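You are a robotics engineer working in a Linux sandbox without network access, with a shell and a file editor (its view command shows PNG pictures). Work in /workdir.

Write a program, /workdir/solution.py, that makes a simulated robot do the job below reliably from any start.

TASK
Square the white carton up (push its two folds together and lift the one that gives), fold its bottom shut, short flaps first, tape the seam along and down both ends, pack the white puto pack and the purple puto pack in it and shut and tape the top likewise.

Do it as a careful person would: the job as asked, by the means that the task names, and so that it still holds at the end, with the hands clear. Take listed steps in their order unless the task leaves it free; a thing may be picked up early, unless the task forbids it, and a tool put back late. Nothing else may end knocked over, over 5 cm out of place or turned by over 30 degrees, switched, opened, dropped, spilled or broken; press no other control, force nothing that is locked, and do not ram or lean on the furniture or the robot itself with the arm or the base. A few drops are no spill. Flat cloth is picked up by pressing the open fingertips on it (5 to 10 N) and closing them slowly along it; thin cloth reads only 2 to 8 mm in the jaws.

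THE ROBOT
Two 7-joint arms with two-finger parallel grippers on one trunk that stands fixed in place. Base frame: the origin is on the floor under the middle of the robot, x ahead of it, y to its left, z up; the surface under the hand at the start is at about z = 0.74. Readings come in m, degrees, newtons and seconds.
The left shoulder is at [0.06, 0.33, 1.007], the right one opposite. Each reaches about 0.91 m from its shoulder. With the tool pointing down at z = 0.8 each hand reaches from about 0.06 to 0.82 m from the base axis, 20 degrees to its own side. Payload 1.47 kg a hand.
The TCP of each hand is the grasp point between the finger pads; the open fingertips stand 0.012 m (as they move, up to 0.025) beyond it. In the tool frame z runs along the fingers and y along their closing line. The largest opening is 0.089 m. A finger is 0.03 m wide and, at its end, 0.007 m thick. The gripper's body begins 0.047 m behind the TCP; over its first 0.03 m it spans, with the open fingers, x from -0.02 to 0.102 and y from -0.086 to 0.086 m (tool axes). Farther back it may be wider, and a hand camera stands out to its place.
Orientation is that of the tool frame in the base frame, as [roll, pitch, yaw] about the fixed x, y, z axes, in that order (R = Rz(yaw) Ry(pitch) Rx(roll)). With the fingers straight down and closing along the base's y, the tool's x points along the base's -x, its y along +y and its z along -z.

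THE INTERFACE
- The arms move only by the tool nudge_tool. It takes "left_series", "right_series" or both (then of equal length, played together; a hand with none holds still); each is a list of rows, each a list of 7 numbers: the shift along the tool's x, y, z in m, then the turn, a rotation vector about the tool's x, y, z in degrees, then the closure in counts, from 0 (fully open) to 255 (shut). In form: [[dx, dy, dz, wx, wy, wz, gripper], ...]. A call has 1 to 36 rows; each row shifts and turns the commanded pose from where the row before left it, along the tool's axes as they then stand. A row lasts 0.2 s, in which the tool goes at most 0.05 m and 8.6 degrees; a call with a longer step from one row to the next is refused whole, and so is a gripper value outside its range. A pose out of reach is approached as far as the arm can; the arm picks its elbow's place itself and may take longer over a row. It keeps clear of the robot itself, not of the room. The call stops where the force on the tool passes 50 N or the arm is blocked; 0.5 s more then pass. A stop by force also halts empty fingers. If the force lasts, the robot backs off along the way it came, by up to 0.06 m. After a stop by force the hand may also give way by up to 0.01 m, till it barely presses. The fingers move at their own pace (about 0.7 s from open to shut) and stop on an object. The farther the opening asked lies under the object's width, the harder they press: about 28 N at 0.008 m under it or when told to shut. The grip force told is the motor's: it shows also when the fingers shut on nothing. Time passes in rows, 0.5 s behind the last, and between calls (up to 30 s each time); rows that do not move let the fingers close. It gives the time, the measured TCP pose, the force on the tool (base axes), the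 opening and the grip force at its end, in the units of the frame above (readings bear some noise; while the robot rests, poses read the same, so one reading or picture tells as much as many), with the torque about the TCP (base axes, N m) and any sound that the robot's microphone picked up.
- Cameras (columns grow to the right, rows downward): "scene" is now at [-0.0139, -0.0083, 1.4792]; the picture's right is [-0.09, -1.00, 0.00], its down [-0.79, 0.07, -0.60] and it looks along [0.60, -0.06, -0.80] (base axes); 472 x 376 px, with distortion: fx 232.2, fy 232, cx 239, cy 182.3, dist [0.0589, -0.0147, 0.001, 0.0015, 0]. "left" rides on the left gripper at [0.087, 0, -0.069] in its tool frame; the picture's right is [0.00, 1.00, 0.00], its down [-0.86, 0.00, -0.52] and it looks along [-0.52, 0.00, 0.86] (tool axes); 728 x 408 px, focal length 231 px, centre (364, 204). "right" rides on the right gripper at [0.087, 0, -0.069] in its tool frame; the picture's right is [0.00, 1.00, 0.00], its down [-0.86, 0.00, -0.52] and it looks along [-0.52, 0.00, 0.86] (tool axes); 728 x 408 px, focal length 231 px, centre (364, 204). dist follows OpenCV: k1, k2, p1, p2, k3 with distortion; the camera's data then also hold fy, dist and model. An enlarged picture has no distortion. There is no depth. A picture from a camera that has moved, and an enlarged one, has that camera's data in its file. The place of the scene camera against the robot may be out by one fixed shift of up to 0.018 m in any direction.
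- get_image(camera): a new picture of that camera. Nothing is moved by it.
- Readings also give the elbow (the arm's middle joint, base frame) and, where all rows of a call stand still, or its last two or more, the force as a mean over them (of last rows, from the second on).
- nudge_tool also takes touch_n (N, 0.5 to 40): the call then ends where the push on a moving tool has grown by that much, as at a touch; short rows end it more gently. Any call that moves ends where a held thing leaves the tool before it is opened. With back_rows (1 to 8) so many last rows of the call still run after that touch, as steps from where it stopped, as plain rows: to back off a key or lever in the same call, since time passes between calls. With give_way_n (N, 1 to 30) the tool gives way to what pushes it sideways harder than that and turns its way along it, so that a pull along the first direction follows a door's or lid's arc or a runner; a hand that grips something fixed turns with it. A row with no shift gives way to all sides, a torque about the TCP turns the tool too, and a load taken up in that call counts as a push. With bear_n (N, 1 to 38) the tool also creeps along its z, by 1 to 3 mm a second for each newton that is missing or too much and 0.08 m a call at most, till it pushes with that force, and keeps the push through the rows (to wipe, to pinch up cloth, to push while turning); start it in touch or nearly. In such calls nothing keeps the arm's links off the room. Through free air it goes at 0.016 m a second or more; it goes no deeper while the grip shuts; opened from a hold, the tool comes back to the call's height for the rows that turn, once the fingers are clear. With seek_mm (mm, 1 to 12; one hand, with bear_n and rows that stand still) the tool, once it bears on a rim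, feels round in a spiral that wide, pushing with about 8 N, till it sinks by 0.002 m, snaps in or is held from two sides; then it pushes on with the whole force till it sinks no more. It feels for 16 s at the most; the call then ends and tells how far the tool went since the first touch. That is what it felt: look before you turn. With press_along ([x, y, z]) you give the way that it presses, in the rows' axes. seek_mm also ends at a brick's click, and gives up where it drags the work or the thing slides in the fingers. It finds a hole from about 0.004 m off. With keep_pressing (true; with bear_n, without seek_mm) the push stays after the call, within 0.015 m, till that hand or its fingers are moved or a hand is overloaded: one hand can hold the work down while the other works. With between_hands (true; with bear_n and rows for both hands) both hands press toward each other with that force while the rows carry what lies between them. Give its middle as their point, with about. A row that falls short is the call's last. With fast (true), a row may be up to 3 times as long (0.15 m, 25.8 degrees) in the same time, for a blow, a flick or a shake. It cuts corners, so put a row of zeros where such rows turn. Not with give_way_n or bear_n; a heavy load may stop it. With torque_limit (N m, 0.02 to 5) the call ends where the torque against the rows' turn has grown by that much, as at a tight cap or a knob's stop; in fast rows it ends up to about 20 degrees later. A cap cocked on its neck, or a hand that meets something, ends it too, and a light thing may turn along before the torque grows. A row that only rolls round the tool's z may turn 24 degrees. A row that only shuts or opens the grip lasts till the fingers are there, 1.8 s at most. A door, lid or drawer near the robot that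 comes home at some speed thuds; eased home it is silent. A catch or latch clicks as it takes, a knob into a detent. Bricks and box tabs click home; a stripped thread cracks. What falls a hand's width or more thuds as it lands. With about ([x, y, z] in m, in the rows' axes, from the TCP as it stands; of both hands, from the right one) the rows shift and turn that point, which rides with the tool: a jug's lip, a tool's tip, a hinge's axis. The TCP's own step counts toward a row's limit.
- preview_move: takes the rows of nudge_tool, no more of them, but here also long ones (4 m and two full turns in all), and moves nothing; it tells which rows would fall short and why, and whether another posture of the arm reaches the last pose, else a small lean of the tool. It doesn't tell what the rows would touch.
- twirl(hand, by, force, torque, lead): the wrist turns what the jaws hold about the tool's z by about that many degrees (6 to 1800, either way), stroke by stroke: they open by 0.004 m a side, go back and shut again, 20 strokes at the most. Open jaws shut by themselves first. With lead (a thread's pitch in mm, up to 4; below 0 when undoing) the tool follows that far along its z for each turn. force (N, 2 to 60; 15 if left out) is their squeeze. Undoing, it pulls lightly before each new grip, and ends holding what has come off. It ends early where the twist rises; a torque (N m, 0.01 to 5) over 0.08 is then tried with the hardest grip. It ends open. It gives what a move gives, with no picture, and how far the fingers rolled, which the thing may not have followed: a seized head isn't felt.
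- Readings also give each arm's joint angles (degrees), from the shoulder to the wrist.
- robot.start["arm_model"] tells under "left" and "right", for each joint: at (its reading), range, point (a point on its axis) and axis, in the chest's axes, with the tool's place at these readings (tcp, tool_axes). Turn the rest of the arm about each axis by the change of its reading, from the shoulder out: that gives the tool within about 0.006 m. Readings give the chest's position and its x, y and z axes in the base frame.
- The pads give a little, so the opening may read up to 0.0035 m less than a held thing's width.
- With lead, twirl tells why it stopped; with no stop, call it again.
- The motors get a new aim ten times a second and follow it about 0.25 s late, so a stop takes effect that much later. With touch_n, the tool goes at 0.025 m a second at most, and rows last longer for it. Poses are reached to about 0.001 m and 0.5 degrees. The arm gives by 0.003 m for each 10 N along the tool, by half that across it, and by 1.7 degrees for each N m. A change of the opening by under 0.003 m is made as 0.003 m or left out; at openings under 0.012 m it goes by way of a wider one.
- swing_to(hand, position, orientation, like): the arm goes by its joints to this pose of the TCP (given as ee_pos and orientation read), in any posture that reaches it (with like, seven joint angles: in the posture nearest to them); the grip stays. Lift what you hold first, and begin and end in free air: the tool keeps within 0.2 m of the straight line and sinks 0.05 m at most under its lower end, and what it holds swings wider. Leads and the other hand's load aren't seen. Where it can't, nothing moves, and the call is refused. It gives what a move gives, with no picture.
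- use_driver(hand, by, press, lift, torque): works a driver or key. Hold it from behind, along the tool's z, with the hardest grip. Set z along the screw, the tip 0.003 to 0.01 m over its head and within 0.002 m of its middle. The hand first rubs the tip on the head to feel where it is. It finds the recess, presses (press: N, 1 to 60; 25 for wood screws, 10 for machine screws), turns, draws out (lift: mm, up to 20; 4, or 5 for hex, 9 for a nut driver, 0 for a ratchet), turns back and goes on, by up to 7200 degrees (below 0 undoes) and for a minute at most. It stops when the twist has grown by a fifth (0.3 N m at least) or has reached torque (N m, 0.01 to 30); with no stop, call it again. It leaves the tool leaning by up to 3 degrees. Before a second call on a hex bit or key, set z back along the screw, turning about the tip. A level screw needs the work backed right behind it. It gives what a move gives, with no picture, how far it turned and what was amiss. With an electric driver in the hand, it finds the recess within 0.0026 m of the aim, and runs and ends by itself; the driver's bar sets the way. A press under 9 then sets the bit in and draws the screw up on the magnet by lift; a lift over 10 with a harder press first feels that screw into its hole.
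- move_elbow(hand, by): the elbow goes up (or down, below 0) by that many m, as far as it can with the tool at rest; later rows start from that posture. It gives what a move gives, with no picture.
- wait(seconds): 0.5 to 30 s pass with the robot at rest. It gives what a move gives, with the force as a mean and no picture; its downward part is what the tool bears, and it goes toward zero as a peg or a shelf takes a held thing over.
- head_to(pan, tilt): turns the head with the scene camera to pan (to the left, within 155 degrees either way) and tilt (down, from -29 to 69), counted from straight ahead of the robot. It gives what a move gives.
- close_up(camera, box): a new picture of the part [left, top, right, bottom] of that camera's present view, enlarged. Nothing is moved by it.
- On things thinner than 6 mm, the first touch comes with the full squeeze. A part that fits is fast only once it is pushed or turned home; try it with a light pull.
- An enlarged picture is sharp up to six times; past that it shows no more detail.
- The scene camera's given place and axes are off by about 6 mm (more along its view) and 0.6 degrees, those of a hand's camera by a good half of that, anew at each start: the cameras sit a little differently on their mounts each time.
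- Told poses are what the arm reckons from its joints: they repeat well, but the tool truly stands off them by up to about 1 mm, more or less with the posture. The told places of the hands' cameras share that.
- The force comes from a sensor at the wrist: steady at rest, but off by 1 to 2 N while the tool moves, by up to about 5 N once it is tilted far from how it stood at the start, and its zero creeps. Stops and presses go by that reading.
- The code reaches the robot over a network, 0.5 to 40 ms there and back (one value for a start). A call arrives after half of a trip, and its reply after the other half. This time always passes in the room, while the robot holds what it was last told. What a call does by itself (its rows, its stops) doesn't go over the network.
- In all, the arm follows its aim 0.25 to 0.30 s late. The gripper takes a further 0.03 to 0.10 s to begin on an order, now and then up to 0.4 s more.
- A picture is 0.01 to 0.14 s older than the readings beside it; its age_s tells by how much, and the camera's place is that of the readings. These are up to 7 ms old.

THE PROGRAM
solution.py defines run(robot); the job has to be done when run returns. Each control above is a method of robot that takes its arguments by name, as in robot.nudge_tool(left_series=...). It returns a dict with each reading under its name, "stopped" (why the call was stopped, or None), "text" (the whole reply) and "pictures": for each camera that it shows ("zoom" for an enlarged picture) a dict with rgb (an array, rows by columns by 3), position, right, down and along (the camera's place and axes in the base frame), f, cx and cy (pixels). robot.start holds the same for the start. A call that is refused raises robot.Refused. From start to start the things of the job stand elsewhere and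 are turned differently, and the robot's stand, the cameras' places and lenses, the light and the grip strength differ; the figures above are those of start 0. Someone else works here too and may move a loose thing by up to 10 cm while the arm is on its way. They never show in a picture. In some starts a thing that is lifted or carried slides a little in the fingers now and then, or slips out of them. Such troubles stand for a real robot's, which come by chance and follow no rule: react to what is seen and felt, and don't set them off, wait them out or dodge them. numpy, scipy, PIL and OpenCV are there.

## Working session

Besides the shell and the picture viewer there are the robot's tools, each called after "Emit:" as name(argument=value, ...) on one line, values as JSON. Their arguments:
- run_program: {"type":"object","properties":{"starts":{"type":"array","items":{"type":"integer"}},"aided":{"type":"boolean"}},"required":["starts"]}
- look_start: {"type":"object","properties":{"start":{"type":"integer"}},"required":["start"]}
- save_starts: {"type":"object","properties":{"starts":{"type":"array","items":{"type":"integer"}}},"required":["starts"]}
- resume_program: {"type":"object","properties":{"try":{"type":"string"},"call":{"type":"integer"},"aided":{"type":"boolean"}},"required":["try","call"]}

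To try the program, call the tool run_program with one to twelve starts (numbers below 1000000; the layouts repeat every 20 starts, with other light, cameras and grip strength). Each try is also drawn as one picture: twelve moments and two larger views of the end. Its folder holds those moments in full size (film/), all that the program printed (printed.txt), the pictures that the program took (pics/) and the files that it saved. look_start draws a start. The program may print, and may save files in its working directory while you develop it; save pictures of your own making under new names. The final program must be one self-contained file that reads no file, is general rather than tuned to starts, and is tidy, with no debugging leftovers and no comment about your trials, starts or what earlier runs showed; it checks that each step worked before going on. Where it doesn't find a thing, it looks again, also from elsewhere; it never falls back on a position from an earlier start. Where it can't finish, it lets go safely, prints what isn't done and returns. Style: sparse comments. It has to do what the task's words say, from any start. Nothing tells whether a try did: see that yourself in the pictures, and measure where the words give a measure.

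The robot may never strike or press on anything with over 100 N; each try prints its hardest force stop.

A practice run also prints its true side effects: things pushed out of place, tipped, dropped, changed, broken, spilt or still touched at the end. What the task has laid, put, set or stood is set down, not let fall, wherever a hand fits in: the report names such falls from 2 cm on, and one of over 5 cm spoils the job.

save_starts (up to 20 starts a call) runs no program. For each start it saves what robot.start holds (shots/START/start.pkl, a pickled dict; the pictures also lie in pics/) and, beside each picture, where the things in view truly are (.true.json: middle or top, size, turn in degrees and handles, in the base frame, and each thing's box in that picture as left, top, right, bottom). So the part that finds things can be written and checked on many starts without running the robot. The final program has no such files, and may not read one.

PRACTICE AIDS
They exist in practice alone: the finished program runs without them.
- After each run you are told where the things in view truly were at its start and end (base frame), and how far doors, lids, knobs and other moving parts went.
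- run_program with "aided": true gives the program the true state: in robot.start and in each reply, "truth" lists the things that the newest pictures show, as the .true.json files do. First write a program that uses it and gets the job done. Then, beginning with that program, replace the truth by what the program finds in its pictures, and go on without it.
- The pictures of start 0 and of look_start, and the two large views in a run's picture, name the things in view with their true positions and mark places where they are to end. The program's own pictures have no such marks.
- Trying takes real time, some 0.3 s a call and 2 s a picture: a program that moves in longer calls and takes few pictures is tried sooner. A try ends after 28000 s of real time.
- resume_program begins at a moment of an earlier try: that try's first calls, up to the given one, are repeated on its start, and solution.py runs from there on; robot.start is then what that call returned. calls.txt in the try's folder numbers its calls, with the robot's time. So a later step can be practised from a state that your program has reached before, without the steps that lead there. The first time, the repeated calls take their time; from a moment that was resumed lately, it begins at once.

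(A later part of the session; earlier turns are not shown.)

```bash
cd /workdir && cat dev/src/c_job.py
```

```text
# ---- the job

END, TAIL = 0.113, 0.048                  # half the seam, and the tape's length down each end
WALL, TOP = 6.0, 7.0                      # the roller's press in N
TAKING_POSTURE = (-30, 14, 2, 143, 130, 27, -157)
TAPING_POSTURE = (46, -54, -28, 140, -38, 48, -156)
BRACING_POSTURE = (-22, 100, 100, 85, -50, 72, -68)


def by_tip(point, R, *grip, tip=TIP):
    return (point - tip * R[:, 2], R, *grip)


def leaning(out, lean, x):
    """The tool pointing down with its body leaning towards out."""
    return frame(-cos(lean) * Z - sin(lean) * out, x)


class Job:
    def __init__(self, robot):
        self.hands, self.eyes = Hands(robot), Eyes(robot)
        self.places = {}
        self.box = self.intended = self.hold = None

    # ---- looking

    def overhead(self, at):
        return vec(min(at[0], 0.66) - 0.04, max(at[1], self.hands.wall + 0.12), TABLE + 0.32), turn(Y, -31) @ FORWARD, 0

    def make_way(self, h, at):
        """Takes the other hand out of the way of a hand that is to go there."""
        other = HANDS[h == "left"]
        if SIDE[other] * (self.hands.aim[other][0][1] - at[1]) < 0.28:
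            self.hands.travel({other: [self.overhead(vec(0.48, at[1] + 0.36 * SIDE[other]))]})

    def find(self, name):
        """Looks down on the thing: where it was last seen, then from one place after another."""
        stations = [vec(0.48, y, TABLE) for y in ((-0.45, -0.15, 0.15) if name == GUN else (0.2, 0.5, -0.1))]
        sightings = []
        for at in ([self.places[name].centre] if name in self.places else []) + stations:
            for _ in range(2):
                h = HANDS[int(at[1] < (-0.02 if name == GUN else -0.12))]
                self.make_way(h, at)
                self.hands.travel({h: [self.overhead(at)]})
                seen = self.eyes.thing(name, h, at, wide=True)
                if not seen or name != GUN or np.linalg.norm(seen.centre - at) < 0.08:
                    break
                at = seen.centre
            sightings += [seen] * bool(seen)
            if seen and seen.score > 0.3:
                break
        if not sightings:
            raise Trouble(f"the {name} is nowhere to be seen")
        self.places[name] = max(sightings, key=lambda place: place.score)
        return self.places[name]

    def look(self):
        """Finds the carton with a hand camera at each end: as it was meant to become, or else as it was."""
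        guesses = [box for box in (self.intended, self.box) if box]
        for back in (0, 0, 0.06):
            x, y, _ = guesses[0].centre
            self.hands.travel({h: [(vec(x - back, np.clip(y, -0.16, 0.05) + 0.26 * SIDE[h], 1.08 + back),
                                    leaning(SIDE[h] * Y, 15, SIDE[h] * Y), 0)] for h in HANDS})
            seen = self.eyes.carton(*guesses)
            if seen and seen.near(guesses[0], 0.05):
                break
            guesses = [seen] if seen else [self.eyes.search(box) for box in guesses]
        if not seen:
            raise Trouble("the carton is nowhere to be seen")
        self.box, self.intended = seen, None
        return seen

    def approach(self, paths):
        self.hands.travel(paths)
        if self.eyes.moved(self.box):
            raise Trouble("the carton has been moved")

    def survey(self):
        hands = self.hands
        hands.shift({h: (1.08 - hands.aim[h][0][2]) * Z for h in HANDS})
        hands.travel({"left": [self.overhead(vec(0.48, 0.2))], "right": [self.overhead(vec(0.48, -0.45))]})
        self.box = self.eyes.search(Box(vec(0, 0), 0, "flat"))
        for name in PACKS:
            self.find(name)
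        self.home = self.find(GUN)
        hands.wall = self.eyes.table_end(self.home)
        flat = self.look()
        if self.eyes.reversed(flat):
            self.box = flat.at(flat.centre, wrap(flat.yaw + 180))
        self.spot = vec(np.clip(flat.centre[0] - 0.02, 0.41, 0.50), -0.16, TABLE)
        self.bench = vec(min(self.spot[0], 0.48), -0.09, TABLE)
        self.stand = Place(vec(np.clip(self.home.centre[0], 0.49, self.spot[0] + 0.08), max(-0.5, hands.wall + 0.18)), 6.0)
        # The gun rises turned a little to the left, which keeps the wrist from straightening out.
        self.ascent = [self.on_gun(Place(self.stand.centre, 12.0), HANDLE, HELD, up) for up in (0.1, 0.3)]
        self.raised = vec(self.spot[0] + 0.01, -0.38, TABLE + 0.33), HELD

    # ---- the packs

    def take_pack(self, name, height, offset=0.0):
        """Grips a pack with the TCP that high over its foot."""
        hands, level = self.hands, 0.17

        def grasp(z):
            R = frame(-Z, heading(wrap(self.places[name].yaw - 20, 180) + 20))
            return self.places[name].centre + z * Z - offset * R[:, 0], R, 0

        for _ in range(8):
            expected = self.places[name]
            self.make_way("left", expected.centre)
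            hands.travel({"left": [grasp(level), grasp(height)]})
            seen = self.eyes.thing(name, "left", expected.centre)
            still = seen and seen.near(expected, 0.015)
            if still and level < 0.17:
                break
            level = 0.1 if still else 0.17
            if not seen:
                hands.shift({"left": 0.15 * Z})
            self.places[name] = seen or self.find(name)
        else:
            raise Trouble(f"the {name} isn't seen clearly")
        hands.go("left", grasp(0.075))
        if hands.go("left", grasp(height), touch=4, step=0.004):
            raise Trouble(f"a finger came down on the {name}")
        hands.close("left", 125)
        if abs(hands.gap("left") - 0.055) > 0.005:
            raise Trouble(f"missed the {name}")
        hands.load["left"], self.held_at = name, height

    def set_pack(self, to):
        """Sets the pack down there, or further left if something is in the way."""
        hands, name = self.hands, self.hands.load["left"]
        for place in (to, to + 0.07 * Y, to + 0.14 * Y):
            p, R = hands.aim["left"]
            high = max(p[2], TABLE + self.held_at + 0.1)
            hands.go("left", (vec(*p[:2], high), R), (vec(*place[:2], high), FORWARD), (place + (self.held_at + 0.06) * Z, FORWARD))
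            hands.go("left", (place + (self.held_at - 0.003) * Z, FORWARD), touch=7, step=0.005)
            if hands.pose("left")[0][2] < TABLE + self.held_at + 0.025:
                break
        hands.load["left"], self.places[name] = None, Place(place, 0.0)
        hands.close("left", 0)
        hands.shift({"left": 0.14 * Z})

    def park(self, name, y):
        self.take_pack(name, 0.031)
        self.set_pack(vec(self.bench[0] - 0.03, y, TABLE))

    def pack(self, name, side):
        """Lowers a pack beside a long wall, rolled and weaving so that the gripper passes between the flaps."""
        hands, box = self.hands, self.box
        self.take_pack(name, 0.053, 0.012)
        out = side * box.far
        rolled = leaning(-out, 18, -box.left)
        edge = box.centre + 0.006 * Z + 0.0165 * out + 0.012 * box.left
        low = edge + 0.028 * (cos(18) * out + sin(18) * Z) - 0.053 * rolled[:, 2]
        way = [(low + up * Z - inward * out, rolled)
               for up, inward in ((0.2, 0.007), (0.075, 0.007), (0.06, 0.014), (0.03, 0.014), (0.018, 0.002), (-0.001, 0))]
        hands.shift({"left": 0.2 * Z})
        self.approach({"left": way})
        hands.go("left", *way[1:], touch=6, step=0.005)
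        if hands.pose("left")[0][2] > low[2] + 0.02:
            hands.go("left", *[pose for pose in way[::-1] if pose[0][2] > hands.aim["left"][0][2]], step=0.015)
            raise Trouble(f"the {name} caught on its way in")
        hands.load["left"] = None
        hands.close("left", closure(0.064))
        hands.shift({"left": 0.008 * Z})
        # The lower finger pushes the pack against the wall while the other passes over its lid.
        hands.close("left", closure(0.033))
        if hands.gap("left") > 0.04:
            hands.close("left", closure(0.064))
        hands.go("left", way[3], way[2], way[0], step=0.015)
        hands.go("left", (box.centre + 0.27 * Z + 0.03 * box.left, leaning(box.left, 20, -box.left), 0))
        if not self.eyes.inside(name, box, side):
            raise Trouble(f"the {name} isn't seen in the carton")
        self.look()

    # ---- squaring

    def slide_flat(self):
        """Drags the flat carton under two fingertips until it lies square in front of the robot."""
        hands, place = self.hands, self.bench - 0.03 * Y
        stages = np.linspace(0, 1, 13)

        def at(h, s, z):
            line = heading(90 + np.clip(swivel / 2, -25, 25) + swivel * (np.clip(1.4 * s - 0.4, 0, 1) - 1))
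            middle = flat.centre + (place - flat.centre) * min(1, 1.6 * s) - 0.0005 * abs(swivel) * sin(180 * s) * X
            return by_tip(middle + SIDE[h] * 0.11 * line + z * Z, leaning(SIDE[h] * line, 8, np.cross(line, Z)), 255)

        for _ in range(5):
            flat = self.box
            if np.linalg.norm(flat.centre - place) < 0.02 and abs(flat.yaw) < 6:
                return
            swivel = np.clip(-flat.yaw, -80, 80)
            self.approach({h: [at(h, 0, 0.15)] + [at(h, s, 0.01) for s in stages[::2]] for h in HANDS})
            hands.move({h: [at(h, 0, 0.018)] for h in HANDS})
            height = {}
            for h in HANDS:
                if not hands.go(h, at(h, 0, 0.002), touch=2.5, step=0.002):
                    raise Trouble("the flat carton isn't under the fingers")
                height[h] = hands.aim[h][0][2] - at(h, 0, 0)[0][2] - 0.002
            hands.move({h: [at(h, 0, height[h])] for h in HANDS})
            hands.move({h: [at(h, s, height[h]) for s in stages] for h in HANDS}, step=0.012, twist=3)
            hands.move({h: [at(h, 1, 0.12)] for h in HANDS})
            self.box = flat.at(place, flat.yaw + swivel)
            self.look()
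        raise Trouble("the flat carton doesn't follow the fingers")

    def square(self):
        """Pushes the folds together, lifts the right one and leads it past upright, since the card springs back."""
        if self.box.stance != "flat":
            return
        self.slide_flat()
        hands, flat = self.hands, self.box
        u = -flat.left

        def finger(h, point, lean):
            return by_tip(point, leaning(-SIDE[h] * u, lean, flat.far), 255)

        lean = {"left": 8, "right": 10}
        beside = {h: flat.centre - SIDE[h] * 0.206 * u for h in HANDS}
        self.approach({h: [finger(h, beside[h] + z * Z, lean[h]) for z in (0.12, 0)] for h in HANDS})
        hands.move({h: [finger(h, beside[h] + 0.011 * Z, lean[h])] for h in HANDS})
        for h in HANDS:
            hands.shift({h: -0.017 * Z}, touch=3, step=0.002)
        hands.shift({"left": 0.012 * u + 0.0003 * Z, "right": 0.0055 * Z}, step=0.004)
        if not hands.shift({"right": -0.04 * u}, touch=4, step=0.002):
            raise Trouble("the flat carton isn't between the fingers")
        (stop, left_axes), (start, right_axes) = hands.aim["left"], hands.aim["right"]
        toe = stop + TIP * left_axes[:, 2]

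        def fold(angle, press):
            return start + (0.15 - press) * (cos(angle) * u + sin(angle) * Z) - 0.15 * (cos(2) * u + sin(2) * Z), right_axes

        self.intended = Box(flat.centre - 0.075 * u, flat.yaw, "lying")
        hands.go("right", fold(2, 0.004), fold(7, 0.006), fold(8, 0.011), step=0.003)
        arc = ((15, 0.010, 8), (25, 0.007, 8), (40, 0.004, 8), (55, 0.003, 18), (70, 0.002, 27), (82, 0.002, 35), (92, 0.003, 41))
        hands.move({"right": [fold(a, press) for a, press, _ in arc],
                    "left": [finger("left", toe + 0.008 * (sin(tilt) - sin(8)) * Z, tilt) for *_, tilt in arc]}, step=0.008, twist=3)
        for press in np.arange(0.007, 0.0135, 0.001):
            hands.go("right", fold(92, press), step=0.002)
            if hands.force("right")[2] > 7:
                break
        else:
            raise Trouble("the carton's fold slipped off the finger")
        hands.shift({"left": -0.04 * u + 0.02 * Z}, step=0.01)
        hands.shift({"left": -0.14 * u + 0.16 * Z})
        hands.go("right", *[fold(a, press) for a in range(96, 121, 4)], step=0.006)
        hands.go("right", *[fold(a, press) for a in (125, 130, 135, 140, 145)], step=0.002, touch=5)
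        hands.wait(8)
        hands.go("right", *[fold(a, -0.002) for a in (130, 120, 110, 100, 90, 80)], step=0.008)
        hands.shift({"right": 0.03 * u + 0.08 * Z})
        if self.look().stance == "flat":
            raise Trouble("the carton fell flat again")

    # ---- turning over

    def carry(self, stance, place):
        """Squeezes the carton by its ends and brings it to the place; for a new stance its near side turns up."""
        hands, box = self.hands, self.box
        roll = 90 * (stance != box.stance)
        after = Box(place, 0.0, stance, OPEN, max(box.back, box.flaps[0])) if roll else box.at(place, 0.0)
        if not roll and box.near(after, 0.012) and abs(box.yaw) < 4:
            return
        lifted = max(box.height, after.height) + (0.055 if roll else 0.002)
        middle = box.centre + (box.height + 0.008) * Z - (0.015 if roll and stance == "upright" else 0) * box.far
        aim = turn(box.left, -0.37 * roll) @ -Z

        def pinch(h, half, up=0.0):
            out = SIDE[h] * box.left
            R = frame(cos(42) * aim - sin(42) * out, out)
            return middle + half * out + up * Z - R @ vec(-0.014, 0, 0.0238), R, 110

        def carried(pose, s, height):
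            R = turn(Z, -box.yaw * s) @ turn(box.left, roll * s)
            centre = box.centre + s * (after.centre - box.centre) + height * Z
            return centre + R @ (pose[0] - box.centre - box.height * Z), R @ pose[1]

        stages = np.linspace(0, 1, 16)
        self.approach({h: [pinch(h, 0.18, 0.16), pinch(h, 0.15, 0.04), pinch(h, 0.125)]
                       + [carried(pinch(h, 0.11), s, lifted) for s in stages[::3]] for h in HANDS})
        hands.move({h: [pinch(h, 0.15, 0.04), pinch(h, 0.135)] for h in HANDS})
        # A push of this size only builds up once the carton has slid against the other hand.
        if not hands.move({h: [pinch(h, 0.10)] for h in HANDS}, touch=3, step=0.003):
            raise Trouble("the carton isn't between the hands")
        hands.shift({h: -0.0035 * SIDE[h] * box.left for h in HANDS})
        held, self.intended = dict(hands.aim), after
        over = min(lifted, after.height + 0.012)
        hands.move({h: [carried(held[h], s, lifted) for s in stages] + [carried(held[h], 1, over)] for h in HANDS},
                   step=0.02, twist=6.1)
        hands.move({h: [carried(held[h], 1, after.height - (0.012 if roll else 0))] for h in HANDS}, touch=2, step=0.002)
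        hands.shift({h: 0.012 * SIDE[h] * after.left for h in HANDS}, step=0.004)
        hands.shift({h: 0.04 * SIDE[h] * after.left + 0.14 * Z for h in HANDS})
        seen = self.look()
        if seen.stance != stance or not seen.near(after, 0.03):
            raise Trouble("the carton slipped from the hands")
< truncated lines 297-398 >
...."""
        hands, R = self.hands, leaning(unit(way), 15, unit(way))
        tip = lambda z, s=0: by_tip(vec(*gun.of_gun(ROLL)[:2], TABLE + z) - 0.028 * unit(way) + s * way, R, 255)
        hands.travel({h: [tip(0.3), tip(0.05), tip(0.05, 1)]})
        if not hands.go(h, tip(0.035), touch=4, step=0.005):
            raise Trouble("the tape gun isn't under the fingers")
        for _ in range(3):
            hands.bear(h, -Z, 12, 0.5)
            if hands.shift({h: way / 3}, step=0.005, touch=20):
                break
        hands.shift({h: (TABLE + 0.32 - hands.aim[h][0][2]) * Z})
        self.places[GUN] = Place(gun.centre + way, gun.yaw)

    def upend_gun(self, h, gun, place):
        """Lets the gun hang from its butt, turns it and lays it down nose first on its plate."""
        hands, over, length = self.hands, gun.stance == "over", 0.284
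        butt, ahead = gun.of_gun(BUTT), heading(place.yaw)
        nose = place.of_gun(BUTT) * (1, 1, 0) + length * ahead + TABLE * Z
        high = TABLE + 0.34 + (self.box.height + 0.11) * ((butt[1] - self.box.centre[1]) * (nose[1] - self.box.centre[1]) < 0)
        above, landing = vec(nose[0] - 0.2, nose[1], high), nose - 0.13 * ahead + 0.31 * Z
        tilt = -60 * over

        def path(spin, side):
            axes = lambda s, t: turn(Z, gun.yaw + s * spin) @ turn(Y, -t) @ turn(Z, side) @ FORWARD
            lay = lambda a: (nose + length * (cos(a) * Z - sin(a) * ahead), axes(1, tilt * min(1, (84 - a) / 50)))
            hang = [(vec(*butt[:2], high), axes(0, 0)), *[(above, axes(s, -30)) for s in np.linspace(0, 1, 7)],
                    (vec(*landing[:2], high), axes(1, tilt)), (landing, axes(1, tilt))]
            return [(butt + 0.25 * Z, axes(0, 0), 130), (butt, axes(0, 0)), *hang, lay(45), lay(84)], lay

        spin = wrap(place.yaw + 180 * over - gun.yaw)
        poses, lay = hands.easiest(h, [path(s, side) for side in (0, 180) for s in (spin, spin - np.copysign(360, spin))])
        hands.travel({h: poses})
        self.grip_gun(h, *poses[1])
        hands.go(h, *poses[2:-2], step=0.02, twist=5)
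        if not hands.shift({h: -0.13 * Z}, touch=1.5, step=0.003):
            raise Trouble("the tape gun's nose finds no table")
        p = hands.aim[h][0]
        angle = np.degrees(np.arccos(min((p[2] - TABLE) / length, 0.97)))
        nose += p - lay(angle)[0] + (lay(angle)[0][2] - p[2]) * Z
        hands.go(h, *[lay(a) for a in np.linspace(angle, 80, 8)], step=0.012)
        hands.go(h, lay(84), touch=5, step=0.003)
        self.leave_gun(h, place)

    def free_spot(self, point):
        """The nearest place, on the same side of the carton, where a hand has room to come down."""
        x, y, middle = np.clip(point[0], self.spot[0] - 0.2, self.spot[0] + 0.16), point[1], self.box.centre[1]
        if self.box.stance != "flat":
            y = min(y, middle - 0.21) if y < middle else max(y, middle + 0.21)
        return vec(x, max(y, self.hands.wall + 0.1), point[2])

    def place_gun(self, goal, tolerance=0.025):
        """Brings the gun to lie there on its plate, from wherever and however it lies."""
        for _ in range(12):
            gun, h, place = self.find(GUN), "right", goal
            upright = gun.stance == "right way up"
            there = lambda: upright and gun.near(place, tolerance) and abs(wrap(gun.yaw - place.yaw)) < 8
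            if there():
                return
            beyond = gun.centre[1] > self.box.centre[1]
            if beyond:
                # Left of the carton, the left hand first lays it within reach of the right one.
                h, place = "left", Place(vec(0.48, self.box.centre[1] + 0.25), 0)
                if there():
                    h, place = "right", goal
            slides = upright and abs(wrap(gun.yaw - place.yaw)) < 75 and beyond == (h == "left")
            grip = gun.of_gun(HANDLE if slides else BUTT)
            way = self.free_spot(grip) - grip
            self.make_way(h, grip)
            if gun.stance == "on edge":
                across = heading(gun.yaw + 90)
                self.drag_gun(h, gun, np.copysign(0.08, across @ (place.centre - gun.centre)) * across)
            elif gun.score < 0.25:
                self.drag_gun(h, gun, 0.08 * unit(place.centre - gun.centre))
            elif np.linalg.norm(way) > 0.015:
                self.drag_gun(h, gun, unit(way) * min(np.linalg.norm(way) + 0.02, 0.12))
            elif slides:
                self.slide_gun(h, gun, place)
            else:
                self.upend_gun(h, gun, place)
        raise Trouble("the tape gun won't lie as it should")

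    def take_gun(self):
        """Takes the gun and swings it, nose down, to the carton's right end."""
        hands, gun, self.hold = self.hands, self.places[GUN], (HANDLE, HELD)
        hands.go("right", (*self.ascent[0], 130))
        self.grip_gun("right", *self.on_gun(gun, *self.hold))
        axes, hub = self.eyes.held_gun(*hands.pose("right"))
        self.hub_error = hub - axes.T @ (ROLL - HANDLE)
        if np.linalg.norm(self.hub_error) > 0.025:
            self.leave_gun("right", gun)
            raise Trouble("the tape gun's handle is gripped in the wrong place")
        hands.go("right", self.on_gun(gun, *self.hold, 0.04), *self.ascent, self.raised, step=0.04)
        self.raised_posture = hands.joints("right")
        hands.adopt("right", TAPING_POSTURE, self.roller_at(-END - 0.06, 0.04, -2))
        if not self.regard_hold():
            raise Trouble("the tape gun has slid in the fingers")

    def regard_hold(self):
        """Measures how the gun now sits in the fingers; returns whether that is good enough to tape."""
        axes, hub = self.eyes.held_gun(*self.hands.pose("right"))
        self.hold = ROLL - axes @ (hub - self.hub_error), axes
        return np.linalg.norm(self.hold[0] - HANDLE) < 0.015 and np.linalg.norm(rotvec(axes @ HELD.T)) < np.radians(10)

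    def put_gun(self):
        hands = self.hands
        if np.linalg.norm(rotvec(hands.aim["right"][1] @ HELD.T)) > 1.5:
            hands.go("right", self.roller_at(-END - 0.06, 0.04, -2), step=0.04)
            hands.swing("right", *self.raised, self.raised_posture)
        self.regard_hold()
        descent = [pose for pose in self.ascent[::-1] if pose[0][2] < hands.aim["right"][0][2] + 0.05]
        hands.go("right", *descent, *[self.on_gun(self.stand, *self.hold, up) for up in (0.07, 0.02)], step=0.04)
        hands.go("right", self.on_gun(self.stand, *self.hold, -0.003), touch=7, step=0.005)
        self.leave_gun("right", self.stand)

    # ---- taping

    def roller_at(self, along, up, tilt):
        """The roller's middle over the seam; the handle tilts from upright towards the left."""
        box, (grip, axes) = self.box, self.hold
        G = frame(-box.far, -sin(tilt) * box.left - cos(tilt) * Z)
        return box.face + along * box.left + up * Z + self.bias - G @ (ROLLER - grip), G @ axes

    def pressing(self, along, up, tilt, facing, force):
        """The roller pressed on a point of the seam that faces so many degrees up from the left."""
        normal, limp = vec(cos(facing), sin(facing)), vec(cos(tilt - 9.5), -sin(tilt - 9.5))
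        give = force * (0.0005 * normal + 0.0012 * limp * (limp @ normal))
        return self.roller_at(*(vec(along, up) + 0.012 * normal - give), tilt)

    def roll(self, *stops, step=0.006):
        """Rolls through the stops and sets the press right at the last."""
        hands, (*_, tilt, facing, force) = self.hands, stops[-1]
        normal = cos(facing) * self.box.left + sin(facing) * Z
        give = 0.0005 + 0.0012 * cos(facing + tilt - 9.5) ** 2
        for _ in range(8):
            hands.go("right", *[self.pressing(*stop) for stop in stops], step=step, twist=4)
            lack = force - hands.force("right") @ normal
            if abs(lack) < 1.2:
                return
            self.bias, stops = self.bias - normal * np.clip(lack * give, -0.005, 0.005), stops[-1:]
        raise Trouble("the roller doesn't bear on the carton")

    def tape_first_end(self):
        """The left hand holds the long flaps shut while the tape goes up the right end and onto them."""
        hands, box = self.hands, self.box
        R = leaning(box.left, 11, box.left)
        hold = lambda z: by_tip(box.face + 0.03 * box.left + z * Z, R, 82, tip=0.021)
        self.bias = np.zeros(3)
        hands.adopt("right", TAKING_POSTURE, *[self.on_gun(self.places[GUN], HANDLE, HELD, up) for up in (0, 0.05)], *self.ascent)
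        self.approach({"left": [hold(0.12), hold(0)]})
        hands.go("left", hold(0.06))
        hands.go("left", hold(0), step=0.01)
        hands.bear("left", -Z, 13, 0.6)
        self.take_gun()
        hands.go("right", self.roller_at(-END - 0.04, -0.01, -2), self.roller_at(-END - 0.03, -TAIL, -2))
        hands.tare("right")
        self.roll((-END, -TAIL, -2, 180, WALL), step=0.004)
        self.roll((-END, -0.03, -2, 180, WALL))
        self.roll((-END, -0.008, -2, 180, WALL))
        corner = [(-END + 0.001, 0, -2, facing, WALL) for facing in (180, 150, 120, 90)]
        self.roll(*corner, (-END + 0.009, 0, -2, 90, TOP), step=0.003)
        self.roll((-0.08, 0, -2, 90, TOP))
        self.roll((-0.055, 0, -2, 90, TOP))
        hands.shift({"left": 0.07 * Z + 0.03 * box.left})

    def tape_second_end(self):
        """Tapes along the seam and, with the left hand bracing the carton from behind, down the left end."""
        hands, box = self.hands, self.box
        out = heading(box.yaw + 55)
        R = leaning(out, 60, -out)
        hold = lambda z: by_tip(box.face + 0.045 * box.far + 0.035 * box.left + (z + 0.014) * Z, R, 255)
        aside = hold(0.07)[0] + 0.02 * box.far + 0.06 * box.left, R, 255
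        ready = vec(aside[0][0], 0.18, 1.1), R, 255
        hands.go("left", (ready[0] - 0.05 * X, hands.aim["left"][1], 255))
        hands.adopt("left", BRACING_POSTURE, hold(0), aside, ready, elbow=Y - 0.2 * Z)
        for along, tilt in ((-0.025, 9), (0.005, 20), (0.035, 30), (0.065, 40), (0.095, 50)):
            self.roll((along, 0, tilt, 90, TOP), step=0.012)
        hands.go("left", aside, hold(0.03), hold(0.008))
        hands.tare("left")
        hands.bear("left", -Z, 13, 0.7)
        self.roll((END - 0.003, 0, 50, 90, TOP))
        hands.go("right", self.roller_at(END + 0.018, 0.011, 50), step=0.005)
        # The wall's rim would jam the roller, so the tape is dabbed on past it.
        for up in (-0.003, -0.011, -0.02):
            hands.go("right", self.roller_at(END + 0.018, up, 50), step=0.005)
            self.roll((END, up, 50, 0, WALL), step=0.004)
            if up > -0.02:
                hands.go("right", self.roller_at(END + 0.018, up, 50), step=0.005)
        self.roll((END, -0.036, 50, 0, WALL))
        self.roll((END, -TAIL, 50, 0, WALL))
        # Raising the handle brings the blade onto the tape.
        for tilt, back in ((42, 0), (38, 0.002), (34, 0.005), (30, 0.008)):
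            hands.go("right", self.pressing(END + back, -TAIL, tilt, 0, WALL), twist=3)
            if hands.heard("snap"):
                break
        self.intended = box.folded(SHUT)
        hands.go("right", self.roller_at(END + 0.035, -TAIL, 36), step=0.006)
        hands.go("left", hold(0.03), aside, ready)
        hands.go("right", self.roller_at(END + 0.04, 0.04, 32), self.roller_at(0, 0.04, 10))

    def tape(self):
        if not self.eyes.taped(self.box):
            self.place_gun(self.stand)
            self.carry(self.box.stance, self.spot)
            self.tape_first_end()
            self.tape_second_end()
            self.put_gun()
            if not self.eyes.taped(self.look()):
                raise Trouble("the tape doesn't cover the seam and both ends")
        self.box = self.box.folded(SHUT)

    # ---- the whole of it

    def free_hand(self, h):
        """Lifts the hand clear, after putting down what it still holds."""
        hands = self.hands
        if abs(hands.gap(h) - (0.021 if hands.load[h] == GUN else 0.055)) > 0.005:
            hands.load[h] = None
        if hands.load[h] in PACKS:
            self.set_pack(self.places[hands.load[h]].centre)
        elif hands.load[h] and self.hold:
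            self.bias = np.zeros(3)
            hands.shift({h: 0.003 * np.clip(hands.force(h), -8, 8)}, step=0.006)
            hands.shift({h: max(0, self.roller_at(0, 0.05, 0)[0][2] - hands.aim[h][0][2]) * Z}, step=0.015)
            self.put_gun()
        elif hands.load[h]:
            hands.shift({h: (TABLE + 0.03 - hands.aim[h][0][2]) * Z}, touch=8, step=0.005)
            self.leave_gun(h, self.places[GUN])
        elif hands.aim[h][0][2] < TABLE + 0.32:
            hands.shift({h: -0.03 * hands.aim[h][1][:, 2]}, step=0.01)
            hands.shift({h: max(0, TABLE + 0.33 - hands.aim[h][0][2]) * Z})

    def back_off(self):
        for tries, h in itertools.product(range(3), HANDS):
            self.hold = self.hold if tries < 2 else None
            try:
                self.free_hand(h)
            except Trouble as why:
                print(f"backing off: {why}")

    def attempt(self, name, step, *how):
        for tries in range(1, 11):
            try:
                if tries > 1 and step != self.survey:
                    self.look()
                return step(*how)
            except Trouble as why:
                print(f"{name}: {why}")
                self.back_off()
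        raise Trouble(f"gave up after {tries} tries")

    def steps(self):
        yield "find the things", self.survey
        yield "lay the tape gun ready", self.place_gun, self.stand
        for name, y in zip(sorted(PACKS, key=lambda n: -self.places[n].centre[1]), (0.48, 0.34)):
            yield f"set the {name} aside", self.park, name, y
        yield "square the carton", self.square
        yield "turn it bottom up", self.carry, "inverted", self.bench
        yield from self.shutting("bottom")
        yield "turn it on its side", self.carry, "lying", self.bench
        yield "stand it upright", self.carry, "upright", self.bench
        for name, side in zip(PACKS, (1, -1)):
            yield f"pack the {name}", self.pack, name, side
        yield from self.shutting("top")
        yield "put the tape gun back", self.place_gun, self.home, 0.02

    def shutting(self, end):
        yield f"fold the short {end} flaps", self.fold_short
        yield f"fold the near {end} flap", self.fold_near
        yield f"fold the far {end} flap", self.fold_far
        yield f"tape the {end}", self.tape
        if end == "bottom":
            yield "lay the tape gun aside", self.place_gun, self.stand


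def run(robot):
    job = Job(robot)
    for name, step, *how in job.steps():
        try:
            job.attempt(name, step, *how)
        except Trouble as why:
            print(f"Not done: {name} ({why}), nor the steps after it.")
            return
    print("The carton is squared, packed, shut and taped.")
```

```bash
cd /workdir && sed -n 290,402p dev/src/c_job.py
```

```text
                   step=0.02, twist=6.1)
        hands.move({h: [carried(held[h], 1, after.height - (0.012 if roll else 0))] for h in HANDS}, touch=2, step=0.002)
        hands.shift({h: 0.012 * SIDE[h] * after.left for h in HANDS}, step=0.004)
        hands.shift({h: 0.04 * SIDE[h] * after.left + 0.14 * Z for h in HANDS})
        seen = self.look()
        if seen.stance != stance or not seen.near(after, 0.03):
            raise Trouble("the carton slipped from the hands")
        if roll and seen.near(after, 0.012):
            # The hands know better where they have set it than the cameras do.
            self.eyes.bias += seen.centre - after.centre
            self.box = seen.at(after.centre, seen.yaw)

    # ---- flaps

    def check_folded(self, flaps, *sides):
        self.box = self.box.folded(flaps)
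        box = self.look()
        if min(self.eyes.flap(box, heading(box.yaw + side)) for side in sides) < 40:
            raise Trouble("a flap still stands up")

    def fold_short(self):
        self.carry(self.box.stance, self.bench)
        hands, box = self.hands, self.box

        def finger(h, angle, clear=0.0, reach=0.048):
            out = SIDE[h] * box.left
            R = leaning(out, 15, out)
            normal, along = cos(angle) * out + sin(angle) * Z, cos(angle) * Z - sin(angle) * out
            hinge = box.top + 0.1115 * out - 0.003 * Z
            return by_tip(hinge + reach * along + normal * (0.0015 + clear + 0.016 * abs(R[:, 0] @ normal)), R, 255)

        self.approach({h: [finger(h, 0, 0.03, 0.11), finger(h, 120)] for h in HANDS})
        hands.move({h: [finger(h, 0, 0.025)] for h in HANDS})
        hands.move({h: [finger(h, a) for a in range(0, 121, 10)] for h in HANDS}, step=0.008)
        hands.wait(8)
        hands.move({h: [finger(h, a) for a in (105, 90, 75, 60)] for h in HANDS}, step=0.01)
        hands.shift({h: 0.1 * Z + 0.03 * SIDE[h] * box.left for h in HANDS})
        self.check_folded((0, 65, 0, 65), 90, -90)

    def on_edge(self, out, angle, press, lean, aside=0.0):
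        """The shut fingertips bearing on a long flap's free edge, which folds it without sliding the carton."""
        box = self.box
        R = leaning(out, lean, -box.far)
        edge = box.top + 0.0765 * out + 0.0755 * (cos(angle) * Z - sin(angle) * out)
        return by_tip(edge + aside * out + press * R[:, 2], R, 255)

    def fold_near(self):
        """The left hand holds both short flaps down until the near long flap has passed over their edges."""
        hands, box = self.hands, self.box
        R = leaning(box.far, 10, box.far)
        hold = lambda z, aside=0.0: by_tip(box.top + 0.028 * box.far + aside * box.left + z * Z, R, 0, tip=0.0123)
        edge = lambda angle, press: self.on_edge(-box.far, angle, press, 25)
        self.approach({"left": [hold(0.12, 0.2), hold(0.055), hold(0)], "right": [edge(0, -0.05), edge(88, 0)]})
        hands.move({"left": [hold(0.055, 0.08), hold(0.05)], "right": [edge(0, -0.03), edge(0, -0.012)]})
        hands.go("left", hold(-0.011), step=0.01)
        hands.go("right", edge(0, 0.003), step=0.004)
        hands.go("right", *[edge(a, 0.003) for a in range(5, 31, 5)], step=0.004)
        hands.go("left", hold(0.055), hold(0.06, 0.1), hold(0.12, 0.24))
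        hands.go("right", *[edge(a, 0.003) for a in (36, 42, 50, 60, 70, 80)], step=0.007)
        self.let_rise(edge)
        self.check_folded((47, 87, 0, 87), 180)

    def fold_far(self):
        hands, box = self.hands, self.box
        edge = lambda angle, press: self.on_edge(box.far, angle, press, 3, 0.004)
        self.approach({"right": [edge(0, -0.05), edge(88, 0)]})
        hands.go("right", edge(0, -0.012))
        hands.go("right", edge(0, 0.003), step=0.004)
        hands.go("right", *[edge(a, 0.003) for a in range(5, 86, 8)], step=0.006)
        self.let_rise(edge)
        self.check_folded((47, 87, 47, 87), 0)

    def let_rise(self, edge):
        self.hands.wait(4)
        self.hands.go("right", *[edge(a, -0.002) for a in (70, 55, 40)], step=0.012)
        self.hands.shift({"right": 0.09 * Z})

    # ---- handling the tape gun

    @staticmethod
    def on_gun(place, point, axes, up=0.0):
        return place.of_gun(point) + up * Z, turn(Z, place.yaw) @ axes

    def grip_gun(self, h, p, R):
        hands = self.hands
        hands.go(h, (p + 0.05 * Z, R, 130))
        if hands.go(h, (p, R), step=0.005, touch=5) and hands.aim[h][0][2] > p[2] + 0.004:
            raise Trouble("a finger came down on the tape gun")
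        hands.close(h, 255)
        if abs(hands.gap(h) - 0.021) > 0.005:
            raise Trouble("missed the tape gun's handle")
        hands.load[h] = GUN

    def leave_gun(self, h, place):
        hands = self.hands
        hands.load[h], self.hold, self.places[GUN] = None, None, place
        hands.close(h, 130)
        hands.shift({h: -0.05 * hands.aim[h][1][:, 2] + 0.01 * Z}, step=0.015)
        hands.shift({h: 0.22 * Z})

    def slide_gun(self, h, gun, place):
        grasp, end = self.on_gun(gun, HANDLE, FORWARD), self.on_gun(place, HANDLE, FORWARD, 0.001)
        self.hands.travel({h: [(*self.on_gun(gun, HANDLE, FORWARD, 0.25), 130), grasp, end]})
        self.grip_gun(h, *grasp)
        self.hands.go(h, end, step=0.012, twist=3)
        self.leave_gun(h, place)

    def drag_gun(self, h, gun, way):
        """Draws the gun along with the fingertips pressed on its hub, behind the knob."""
        hands, R = self.hands, leaning(unit(way), 15, unit(way))
        tip = lambda z, s=0: by_tip(vec(*gun.of_gun(ROLL)[:2], TABLE + z) - 0.028 * unit(way) + s * way, R, 255)
        hands.travel({h: [tip(0.3), tip(0.05), tip(0.05, 1)]})
        if not hands.go(h, tip(0.035), touch=4, step=0.005):
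```

```bash
cd /workdir && cat dev/src/a_motion.py
```

```text
import itertools
import re

import cv2
import numpy as np
from scipy import ndimage
from scipy.spatial.transform import Rotation

X, Y, Z = np.eye(3)
HANDS = ("left", "right")
SIDE = {"left": 1, "right": -1}
TABLE = 0.74
OPENING = 0.0887
ELBOW_BOUND = -0.54           # the right elbow stays left of this, off the wall
TIP = 0.0245                  # shut fingertips beyond the TCP
CAMERA = np.array([0.09, 0, -0.08])


class Trouble(Exception):
    """A step did not come out as it should."""


def vec(*a):
    return np.array(a, float)


def unit(a):
    return a / np.linalg.norm(a)


def cos(deg):
    return np.cos(np.radians(deg))


def sin(deg):
    return np.sin(np.radians(deg))


def turn(axis, deg):
    return Rotation.from_rotvec(unit(axis) * np.radians(deg)).as_matrix()


def heading(deg):
    return vec(cos(deg), sin(deg), 0)


def wrap(deg, period=360):
    return (deg + period / 2) % period - period / 2


def frame(z, x):
    z = unit(z)
    x = unit(x - z * (x @ z))
    return np.column_stack([x, np.cross(z, x), z])


def rotvec(R):
    return Rotation.from_matrix(R).as_rotvec()


def closure(gap):
    return int(round(255 * (1 - gap / OPENING)))


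class Arm:
    """Kinematics of one arm, to choose postures that last through a move."""

    def __init__(self, model, chest):
        self.zero = np.radians(model["at"])
        self.limits = np.radians(model["range"])
        self.points = np.array(model["point"]) + chest
        self.axes = np.array([unit(np.array(a, float)) for a in model["axis"]])
        self.tcp = np.array(model["tcp"]) + chest
        self.tool = np.array(model["tool_axes"]).T

    def chain(self, q):
        turns = Rotation.from_rotvec(self.axes * (q - self.zero)[:, None]).as_matrix()
        R, t, points, axes = np.eye(3), np.zeros(3), [], []
        for r, point, axis in zip(turns, self.points, self.axes):
            points.append(R @ point + t)
            axes.append(R @ axis)
            t, R = t + R @ (point - r @ point), R @ r
        return R @ self.tcp + t, R @ self.tool, np.array(points), np.array(axes)

    def step(self, q, p, R, elbow=Z):
        at, tool, points, axes = self.chain(q)
        J = np.vstack([np.cross(axes, at - points).T, 0.3 * axes.T])
        miss = np.r_[p - at, 0.3 * rotvec(R @ tool.T)]
        size = np.linalg.norm(miss)
        dq = J.T @ np.linalg.solve(J @ J.T + 1e-4 * np.eye(6), miss * min(1, 0.1 / (size + 1e-9)))
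        idle = np.linalg.svd(J)[2][-1]
        rise = idle[:3] @ np.cross(axes[:3], points[3] - points[:3]) @ elbow
        return dq, size, idle * np.clip(3 * rise, -0.1, 0.1)

    def solve(self, q, p, R, elbow):
        """A posture near q for the pose, with the elbow drawn that way."""
        for i in range(50):
            dq, miss, drift = self.step(q, p, R, elbow)
            q = np.clip(q + dq + drift * (i < 42), *self.limits.T)
        return q if miss < 0.002 else None

    def room(self, q):
        """Degrees to the nearest joint limit; less with a straight wrist or the elbow near wall or mast."""
        limit = np.degrees(np.minimum(q - self.limits[:, 0], self.limits[:, 1] - q)).min()
        x, y, _ = self.chain(q)[2][3]
        return min(limit, 8 + abs(np.degrees(q[5])), 500 * (y - ELBOW_BOUND), 500 * (np.hypot(x + 0.08, y) - 0.1))

    def sweep(self, q0, q1):
        """How far to the right the hand gets in a swing between two postures."""
        poses = [self.chain(q)[:2] for q in np.linspace(q0, q1, 12)[1:-1]]
        return min((p + R @ part)[1] - 0.03 for p, R in poses for part in (0.02 * Z, CAMERA))

    def follow(self, q, poses):
        """The posture after these poses, and the least room on the way."""
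        p0, R0 = self.chain(q)[:2]
        margin = 90.0
        for p, R, *_ in poses:
            w = rotvec(R @ R0.T)
            n = 1 + int(max(np.linalg.norm(p - p0) / 0.04, np.linalg.norm(w) / 0.15))
            for s in np.arange(1, n + 1) / n:
                for _ in range(3):
                    dq, miss, _ = self.step(q, p0 + s * (p - p0), Rotation.from_rotvec(s * w).as_matrix() @ R0)
                    q = q + dq
                margin = min(margin, self.room(q) if miss < 0.003 else -90)
            if margin < 0:
                break
            p0, R0 = p, R
        return q, margin


class Hands:
    """Moves the tools through poses (position, axes[, closure]) of the base frame."""

    def __init__(self, robot):
        self.robot, self.now = robot, robot.start
        chest = vec(*robot.start["chest position"])
        self.arms = {h: Arm(robot.start["arm_model"][h], chest) for h in HANDS}
        self.aim = {h: self.pose(h) for h in HANDS}
        self.grip = {h: max(0, closure(self.gap(h))) for h in HANDS}
        self.zero = {h: vec(*self.now[h + "_wrist_force"]) for h in HANDS}
        self.load = dict.fromkeys(HANDS)
        self.wall = -0.6

    def pose(self, h):
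        R = Rotation.from_euler("xyz", self.now[h + "_orientation"], degrees=True).as_matrix()
        return vec(*self.now[h + "_ee_pos"]), R

    def force(self, h):
        return vec(*self.now[h + "_wrist_force"]) - self.zero[h]

    def tare(self, *hands):
        for h in hands:
            self.zero[h] = vec(*self.now[h + "_wrist_force"])

    def heard(self, sound):
        return any(line.startswith("heard") and sound in line for line in self.now["text"].splitlines())

    def gap(self, h):
        return self.now[h + "_finger_gap"]

    def joints(self, h):
        return np.radians(self.now[h + "_joint angles"])

    def wait(self, seconds):
        self.now = self.robot.wait(seconds=seconds)

    def rows(self, paths, step, twist):
        rows, stages, at = {h: [] for h in paths}, [], dict(self.aim)
        for number, stage in enumerate(zip(*paths.values())):
            legs, n = {}, 1
            for h, (p, R, *grip) in zip(paths, stage):
                self.grip[h] = grip[0] if grip else self.grip[h]
                p0, R0 = at[h]
                legs[h], at[h] = (R0, p - p0, rotvec(R0.T @ R)), (p, R)
                n = max(n, np.linalg.norm(p - p0) / step, np.degrees(np.linalg.norm(legs[h][2])) / twist)
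            n = int(np.ceil(n - 1e-6))
            stages += [number] * n
            for h, (R0, shift, w) in legs.items():
                for i in range(n):
                    R = R0 @ Rotation.from_rotvec(w * i / n).as_matrix()
                    rows[h].append([*(R.T @ shift / n).tolist(), *np.degrees(w / n).tolist(), self.grip[h]])
        return rows, stages, at

    def move(self, paths, step=0.03, twist=7.0, touch=None):
        """Plays the hands' paths together. Returns whether a touch of that force ended them."""
        if "right" in paths:
            self.mind_wall(paths["right"])
        rows, stages, end = self.rows(paths, step, twist)
        began = {h: (self.aim[h][0], np.linalg.norm(self.force(h))) for h in paths}
        size = int(np.ceil(len(stages) / np.ceil(len(stages) / 36)))
        for i in range(0, len(stages), size):
            series = {h + "_series": r[i:i + size] for h, r in rows.items()}
            self.now = self.robot.nudge_tool(**series, **({"touch_n": touch} if touch else {}))
            stopped, short = self.now["stopped"], "out of reach" in self.now["text"]
            if stopped or short:
                break
        self.aim = {**end, **{h: self.pose(h) for h in paths if stopped or short}}
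        if stopped and touch and "as much as was asked" in stopped:
            return True
        lost = re.search(r"row (\d+) \((\w+) hand\): the held thing left", stopped or "")
        if lost and not self.load[lost[2]]:
            # Fingers that merely bear on the carton count as holding it.
            h, stage = lost[2], stages[min(i + int(lost[1]), len(stages)) - 1]
            if h not in paths:
                aim, self.aim[h] = self.aim[h], self.pose(h)
                self.go(h, aim)
            return self.move({h: path[stage:] for h, path in paths.items()}, step, twist, touch)
        if stopped or short:
            raise Trouble(stopped or "an arm fell short of its aim")
        for h, (start, load) in began.items():
            if max(load, np.linalg.norm(self.force(h))) < 3:
                self.trim(h, end[h][0] - start)
        return False

    def mind_wall(self, path):
        arm, q = self.arms["right"], self.joints("right")
        before, after = (arm.chain(posture)[2][3, 1] for posture in (q, arm.follow(q, path)[0]))
        if after < min(self.wall + 0.07, ELBOW_BOUND, before - 0.01):
            raise Trouble("the right elbow would meet the wall")

    def trim(self, h, way):
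        """Rows are relative, so a miss after a long free move shows how the aim is really turned."""
        (p, R), at = self.aim[h], self.pose(h)[0]
        if np.linalg.norm(way) > 0.06 and np.linalg.norm(at - p) > 0.0012:
            self.aim[h] = at, Rotation.from_rotvec(np.cross(way, at - p) / (way @ way + 0.02)).as_matrix() @ R

    def go(self, h, *path, **how):
        return self.move({h: path}, **how)

    def shift(self, shifts, **how):
        return self.move({h: [(self.aim[h][0] + d, self.aim[h][1])] for h, d in shifts.items()}, **how)

    def bear(self, h, way, force, give):
        """Presses on until the tool pushes that way with the force; it gives by about so many mm per N."""
        for _ in range(10):
            lack = force + self.force(h) @ way
            if lack < 1.5:
                return
            self.shift({h: way * min(lack * give / 1000, 0.004)}, step=0.003)
        raise Trouble(f"the {h} hand finds nothing to bear on")

    def close(self, h, grip):
        self.go(h, (*self.aim[h], grip))

    def swing(self, h, p, R, q, halve=True):
        """Changes to the posture by the joints: further left if the wall is near, in halves if need be."""
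        arm, start = self.arms[h], self.aim[h][0]
        lack = self.wall + 0.03 - arm.sweep(self.joints(h), q)
        if lack > 0 and max(p[1], start[1]) < -0.3:
            aside = (lack + 0.02) * Y
            self.shift({h: aside})
            self.swing(h, p + aside, R, arm.follow(q, [(p + aside, R)])[0], halve)
            return self.go(h, (p, R))
        angles = Rotation.from_matrix(R).as_euler("xyz", degrees=True)
        try:
            self.now = self.robot.swing_to(hand=h, position=p.tolist(), orientation=angles.tolist(),
                                           like=np.degrees(q).tolist())
        except self.robot.Refused as why:
            halfway = (self.joints(h) + q) / 2
            at, axes = arm.chain(halfway)[:2]
            if not halve or np.linalg.norm(at - (start + p) / 2) > 0.25:
                raise Trouble(f"the {h} arm can't swing there: {why}")
            self.swing(h, vec(*at[:2], max(at[2], min(p[2], start[2]))), axes, halfway, False)
            return self.swing(h, p, R, q, False)
        if self.now["stopped"] or np.linalg.norm(self.pose(h)[0] - p) > 0.01:
            self.aim[h] = self.pose(h)
            raise Trouble(self.now["stopped"] or f"the {h} arm's swing fell short")
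        self.aim[h] = (p, R)
        rise = arm.chain(q)[2][3, 2] - self.now[h + "_elbow"][2]
        if abs(rise) > 0.025:
            self.now = self.robot.move_elbow(hand=h, by=rise)

    def adopt(self, h, posture, *poses, elbow=np.zeros(3)):
        """Swings to the last pose so that going back through them leads to that posture at the first."""
        q = self.arms[h].solve(np.radians(posture), *poses[0][:2], elbow)
        if q is None:
            raise Trouble(f"out of the {h} arm's reach")
        self.swing(h, *poses[-1][:2], self.arms[h].follow(q, poses)[0])

    def posture(self, h, path):
        """A posture at the path's start, elbow high, from which the arm can follow all of it."""
        arm, best = self.arms[h], (0, None)
        for aside, roll in itertools.product((0, 20, -20, 40, -40), (0, -110, 110)):
            q = arm.solve(np.radians([0, 0, 0, 110, 0, 70, roll]), *path[0][:2], cos(aside) * Z + sin(aside) * Y)
            margin = -90 if q is None else arm.follow(q, path)[1]
            if margin > best[0] + 2:
                best = (margin, q)
            if best[0] > 18:
                break
        if best[1] is None:
            raise Trouble(f"out of the {h} arm's reach")
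        return best

    def easiest(self, h, plans):
        """Of plans that each begin with a path, the first that the arm follows with ease, or else the best."""
        best = 0, None
        for plan in plans:
            try:
                best = max(best, (self.posture(h, plan[0])[0], plan), key=lambda pair: pair[0])
            except Trouble:
                continue
            if best[0] > 10:
                break
        if best[1] is None:
            raise Trouble(f"out of the {h} arm's reach")
        return best[1]

    def travel(self, paths):
        """Goes through free air to the start of each path: straight if the posture stays good."""
        straight = {}
        for h, path in paths.items():
            arm, (margin, q) = self.arms[h], self.posture(h, path)
            reached, room = arm.follow(self.joints(h), path[:1])
            room = min(room, arm.follow(reached, path)[1])
            drop = arm.chain(q)[2][3, 2] - arm.chain(reached)[2][3, 2]
            half_turn = np.linalg.norm(rotvec(path[0][1] @ self.aim[h][1].T)) > 2.9
            if room < min(15, margin - 3) or drop > 0.02 or half_turn:
                self.swing(h, *path[0][:2], q)
            p, R, *grip = path[0]
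            if not (np.allclose(p, self.aim[h][0]) and np.allclose(R, self.aim[h][1]) and grip in ([], [self.grip[h]])):
                straight[h] = path[:1]
        if straight:
            self.move(straight, step=0.04, twist=8.0)
        self.tare(*paths)
```

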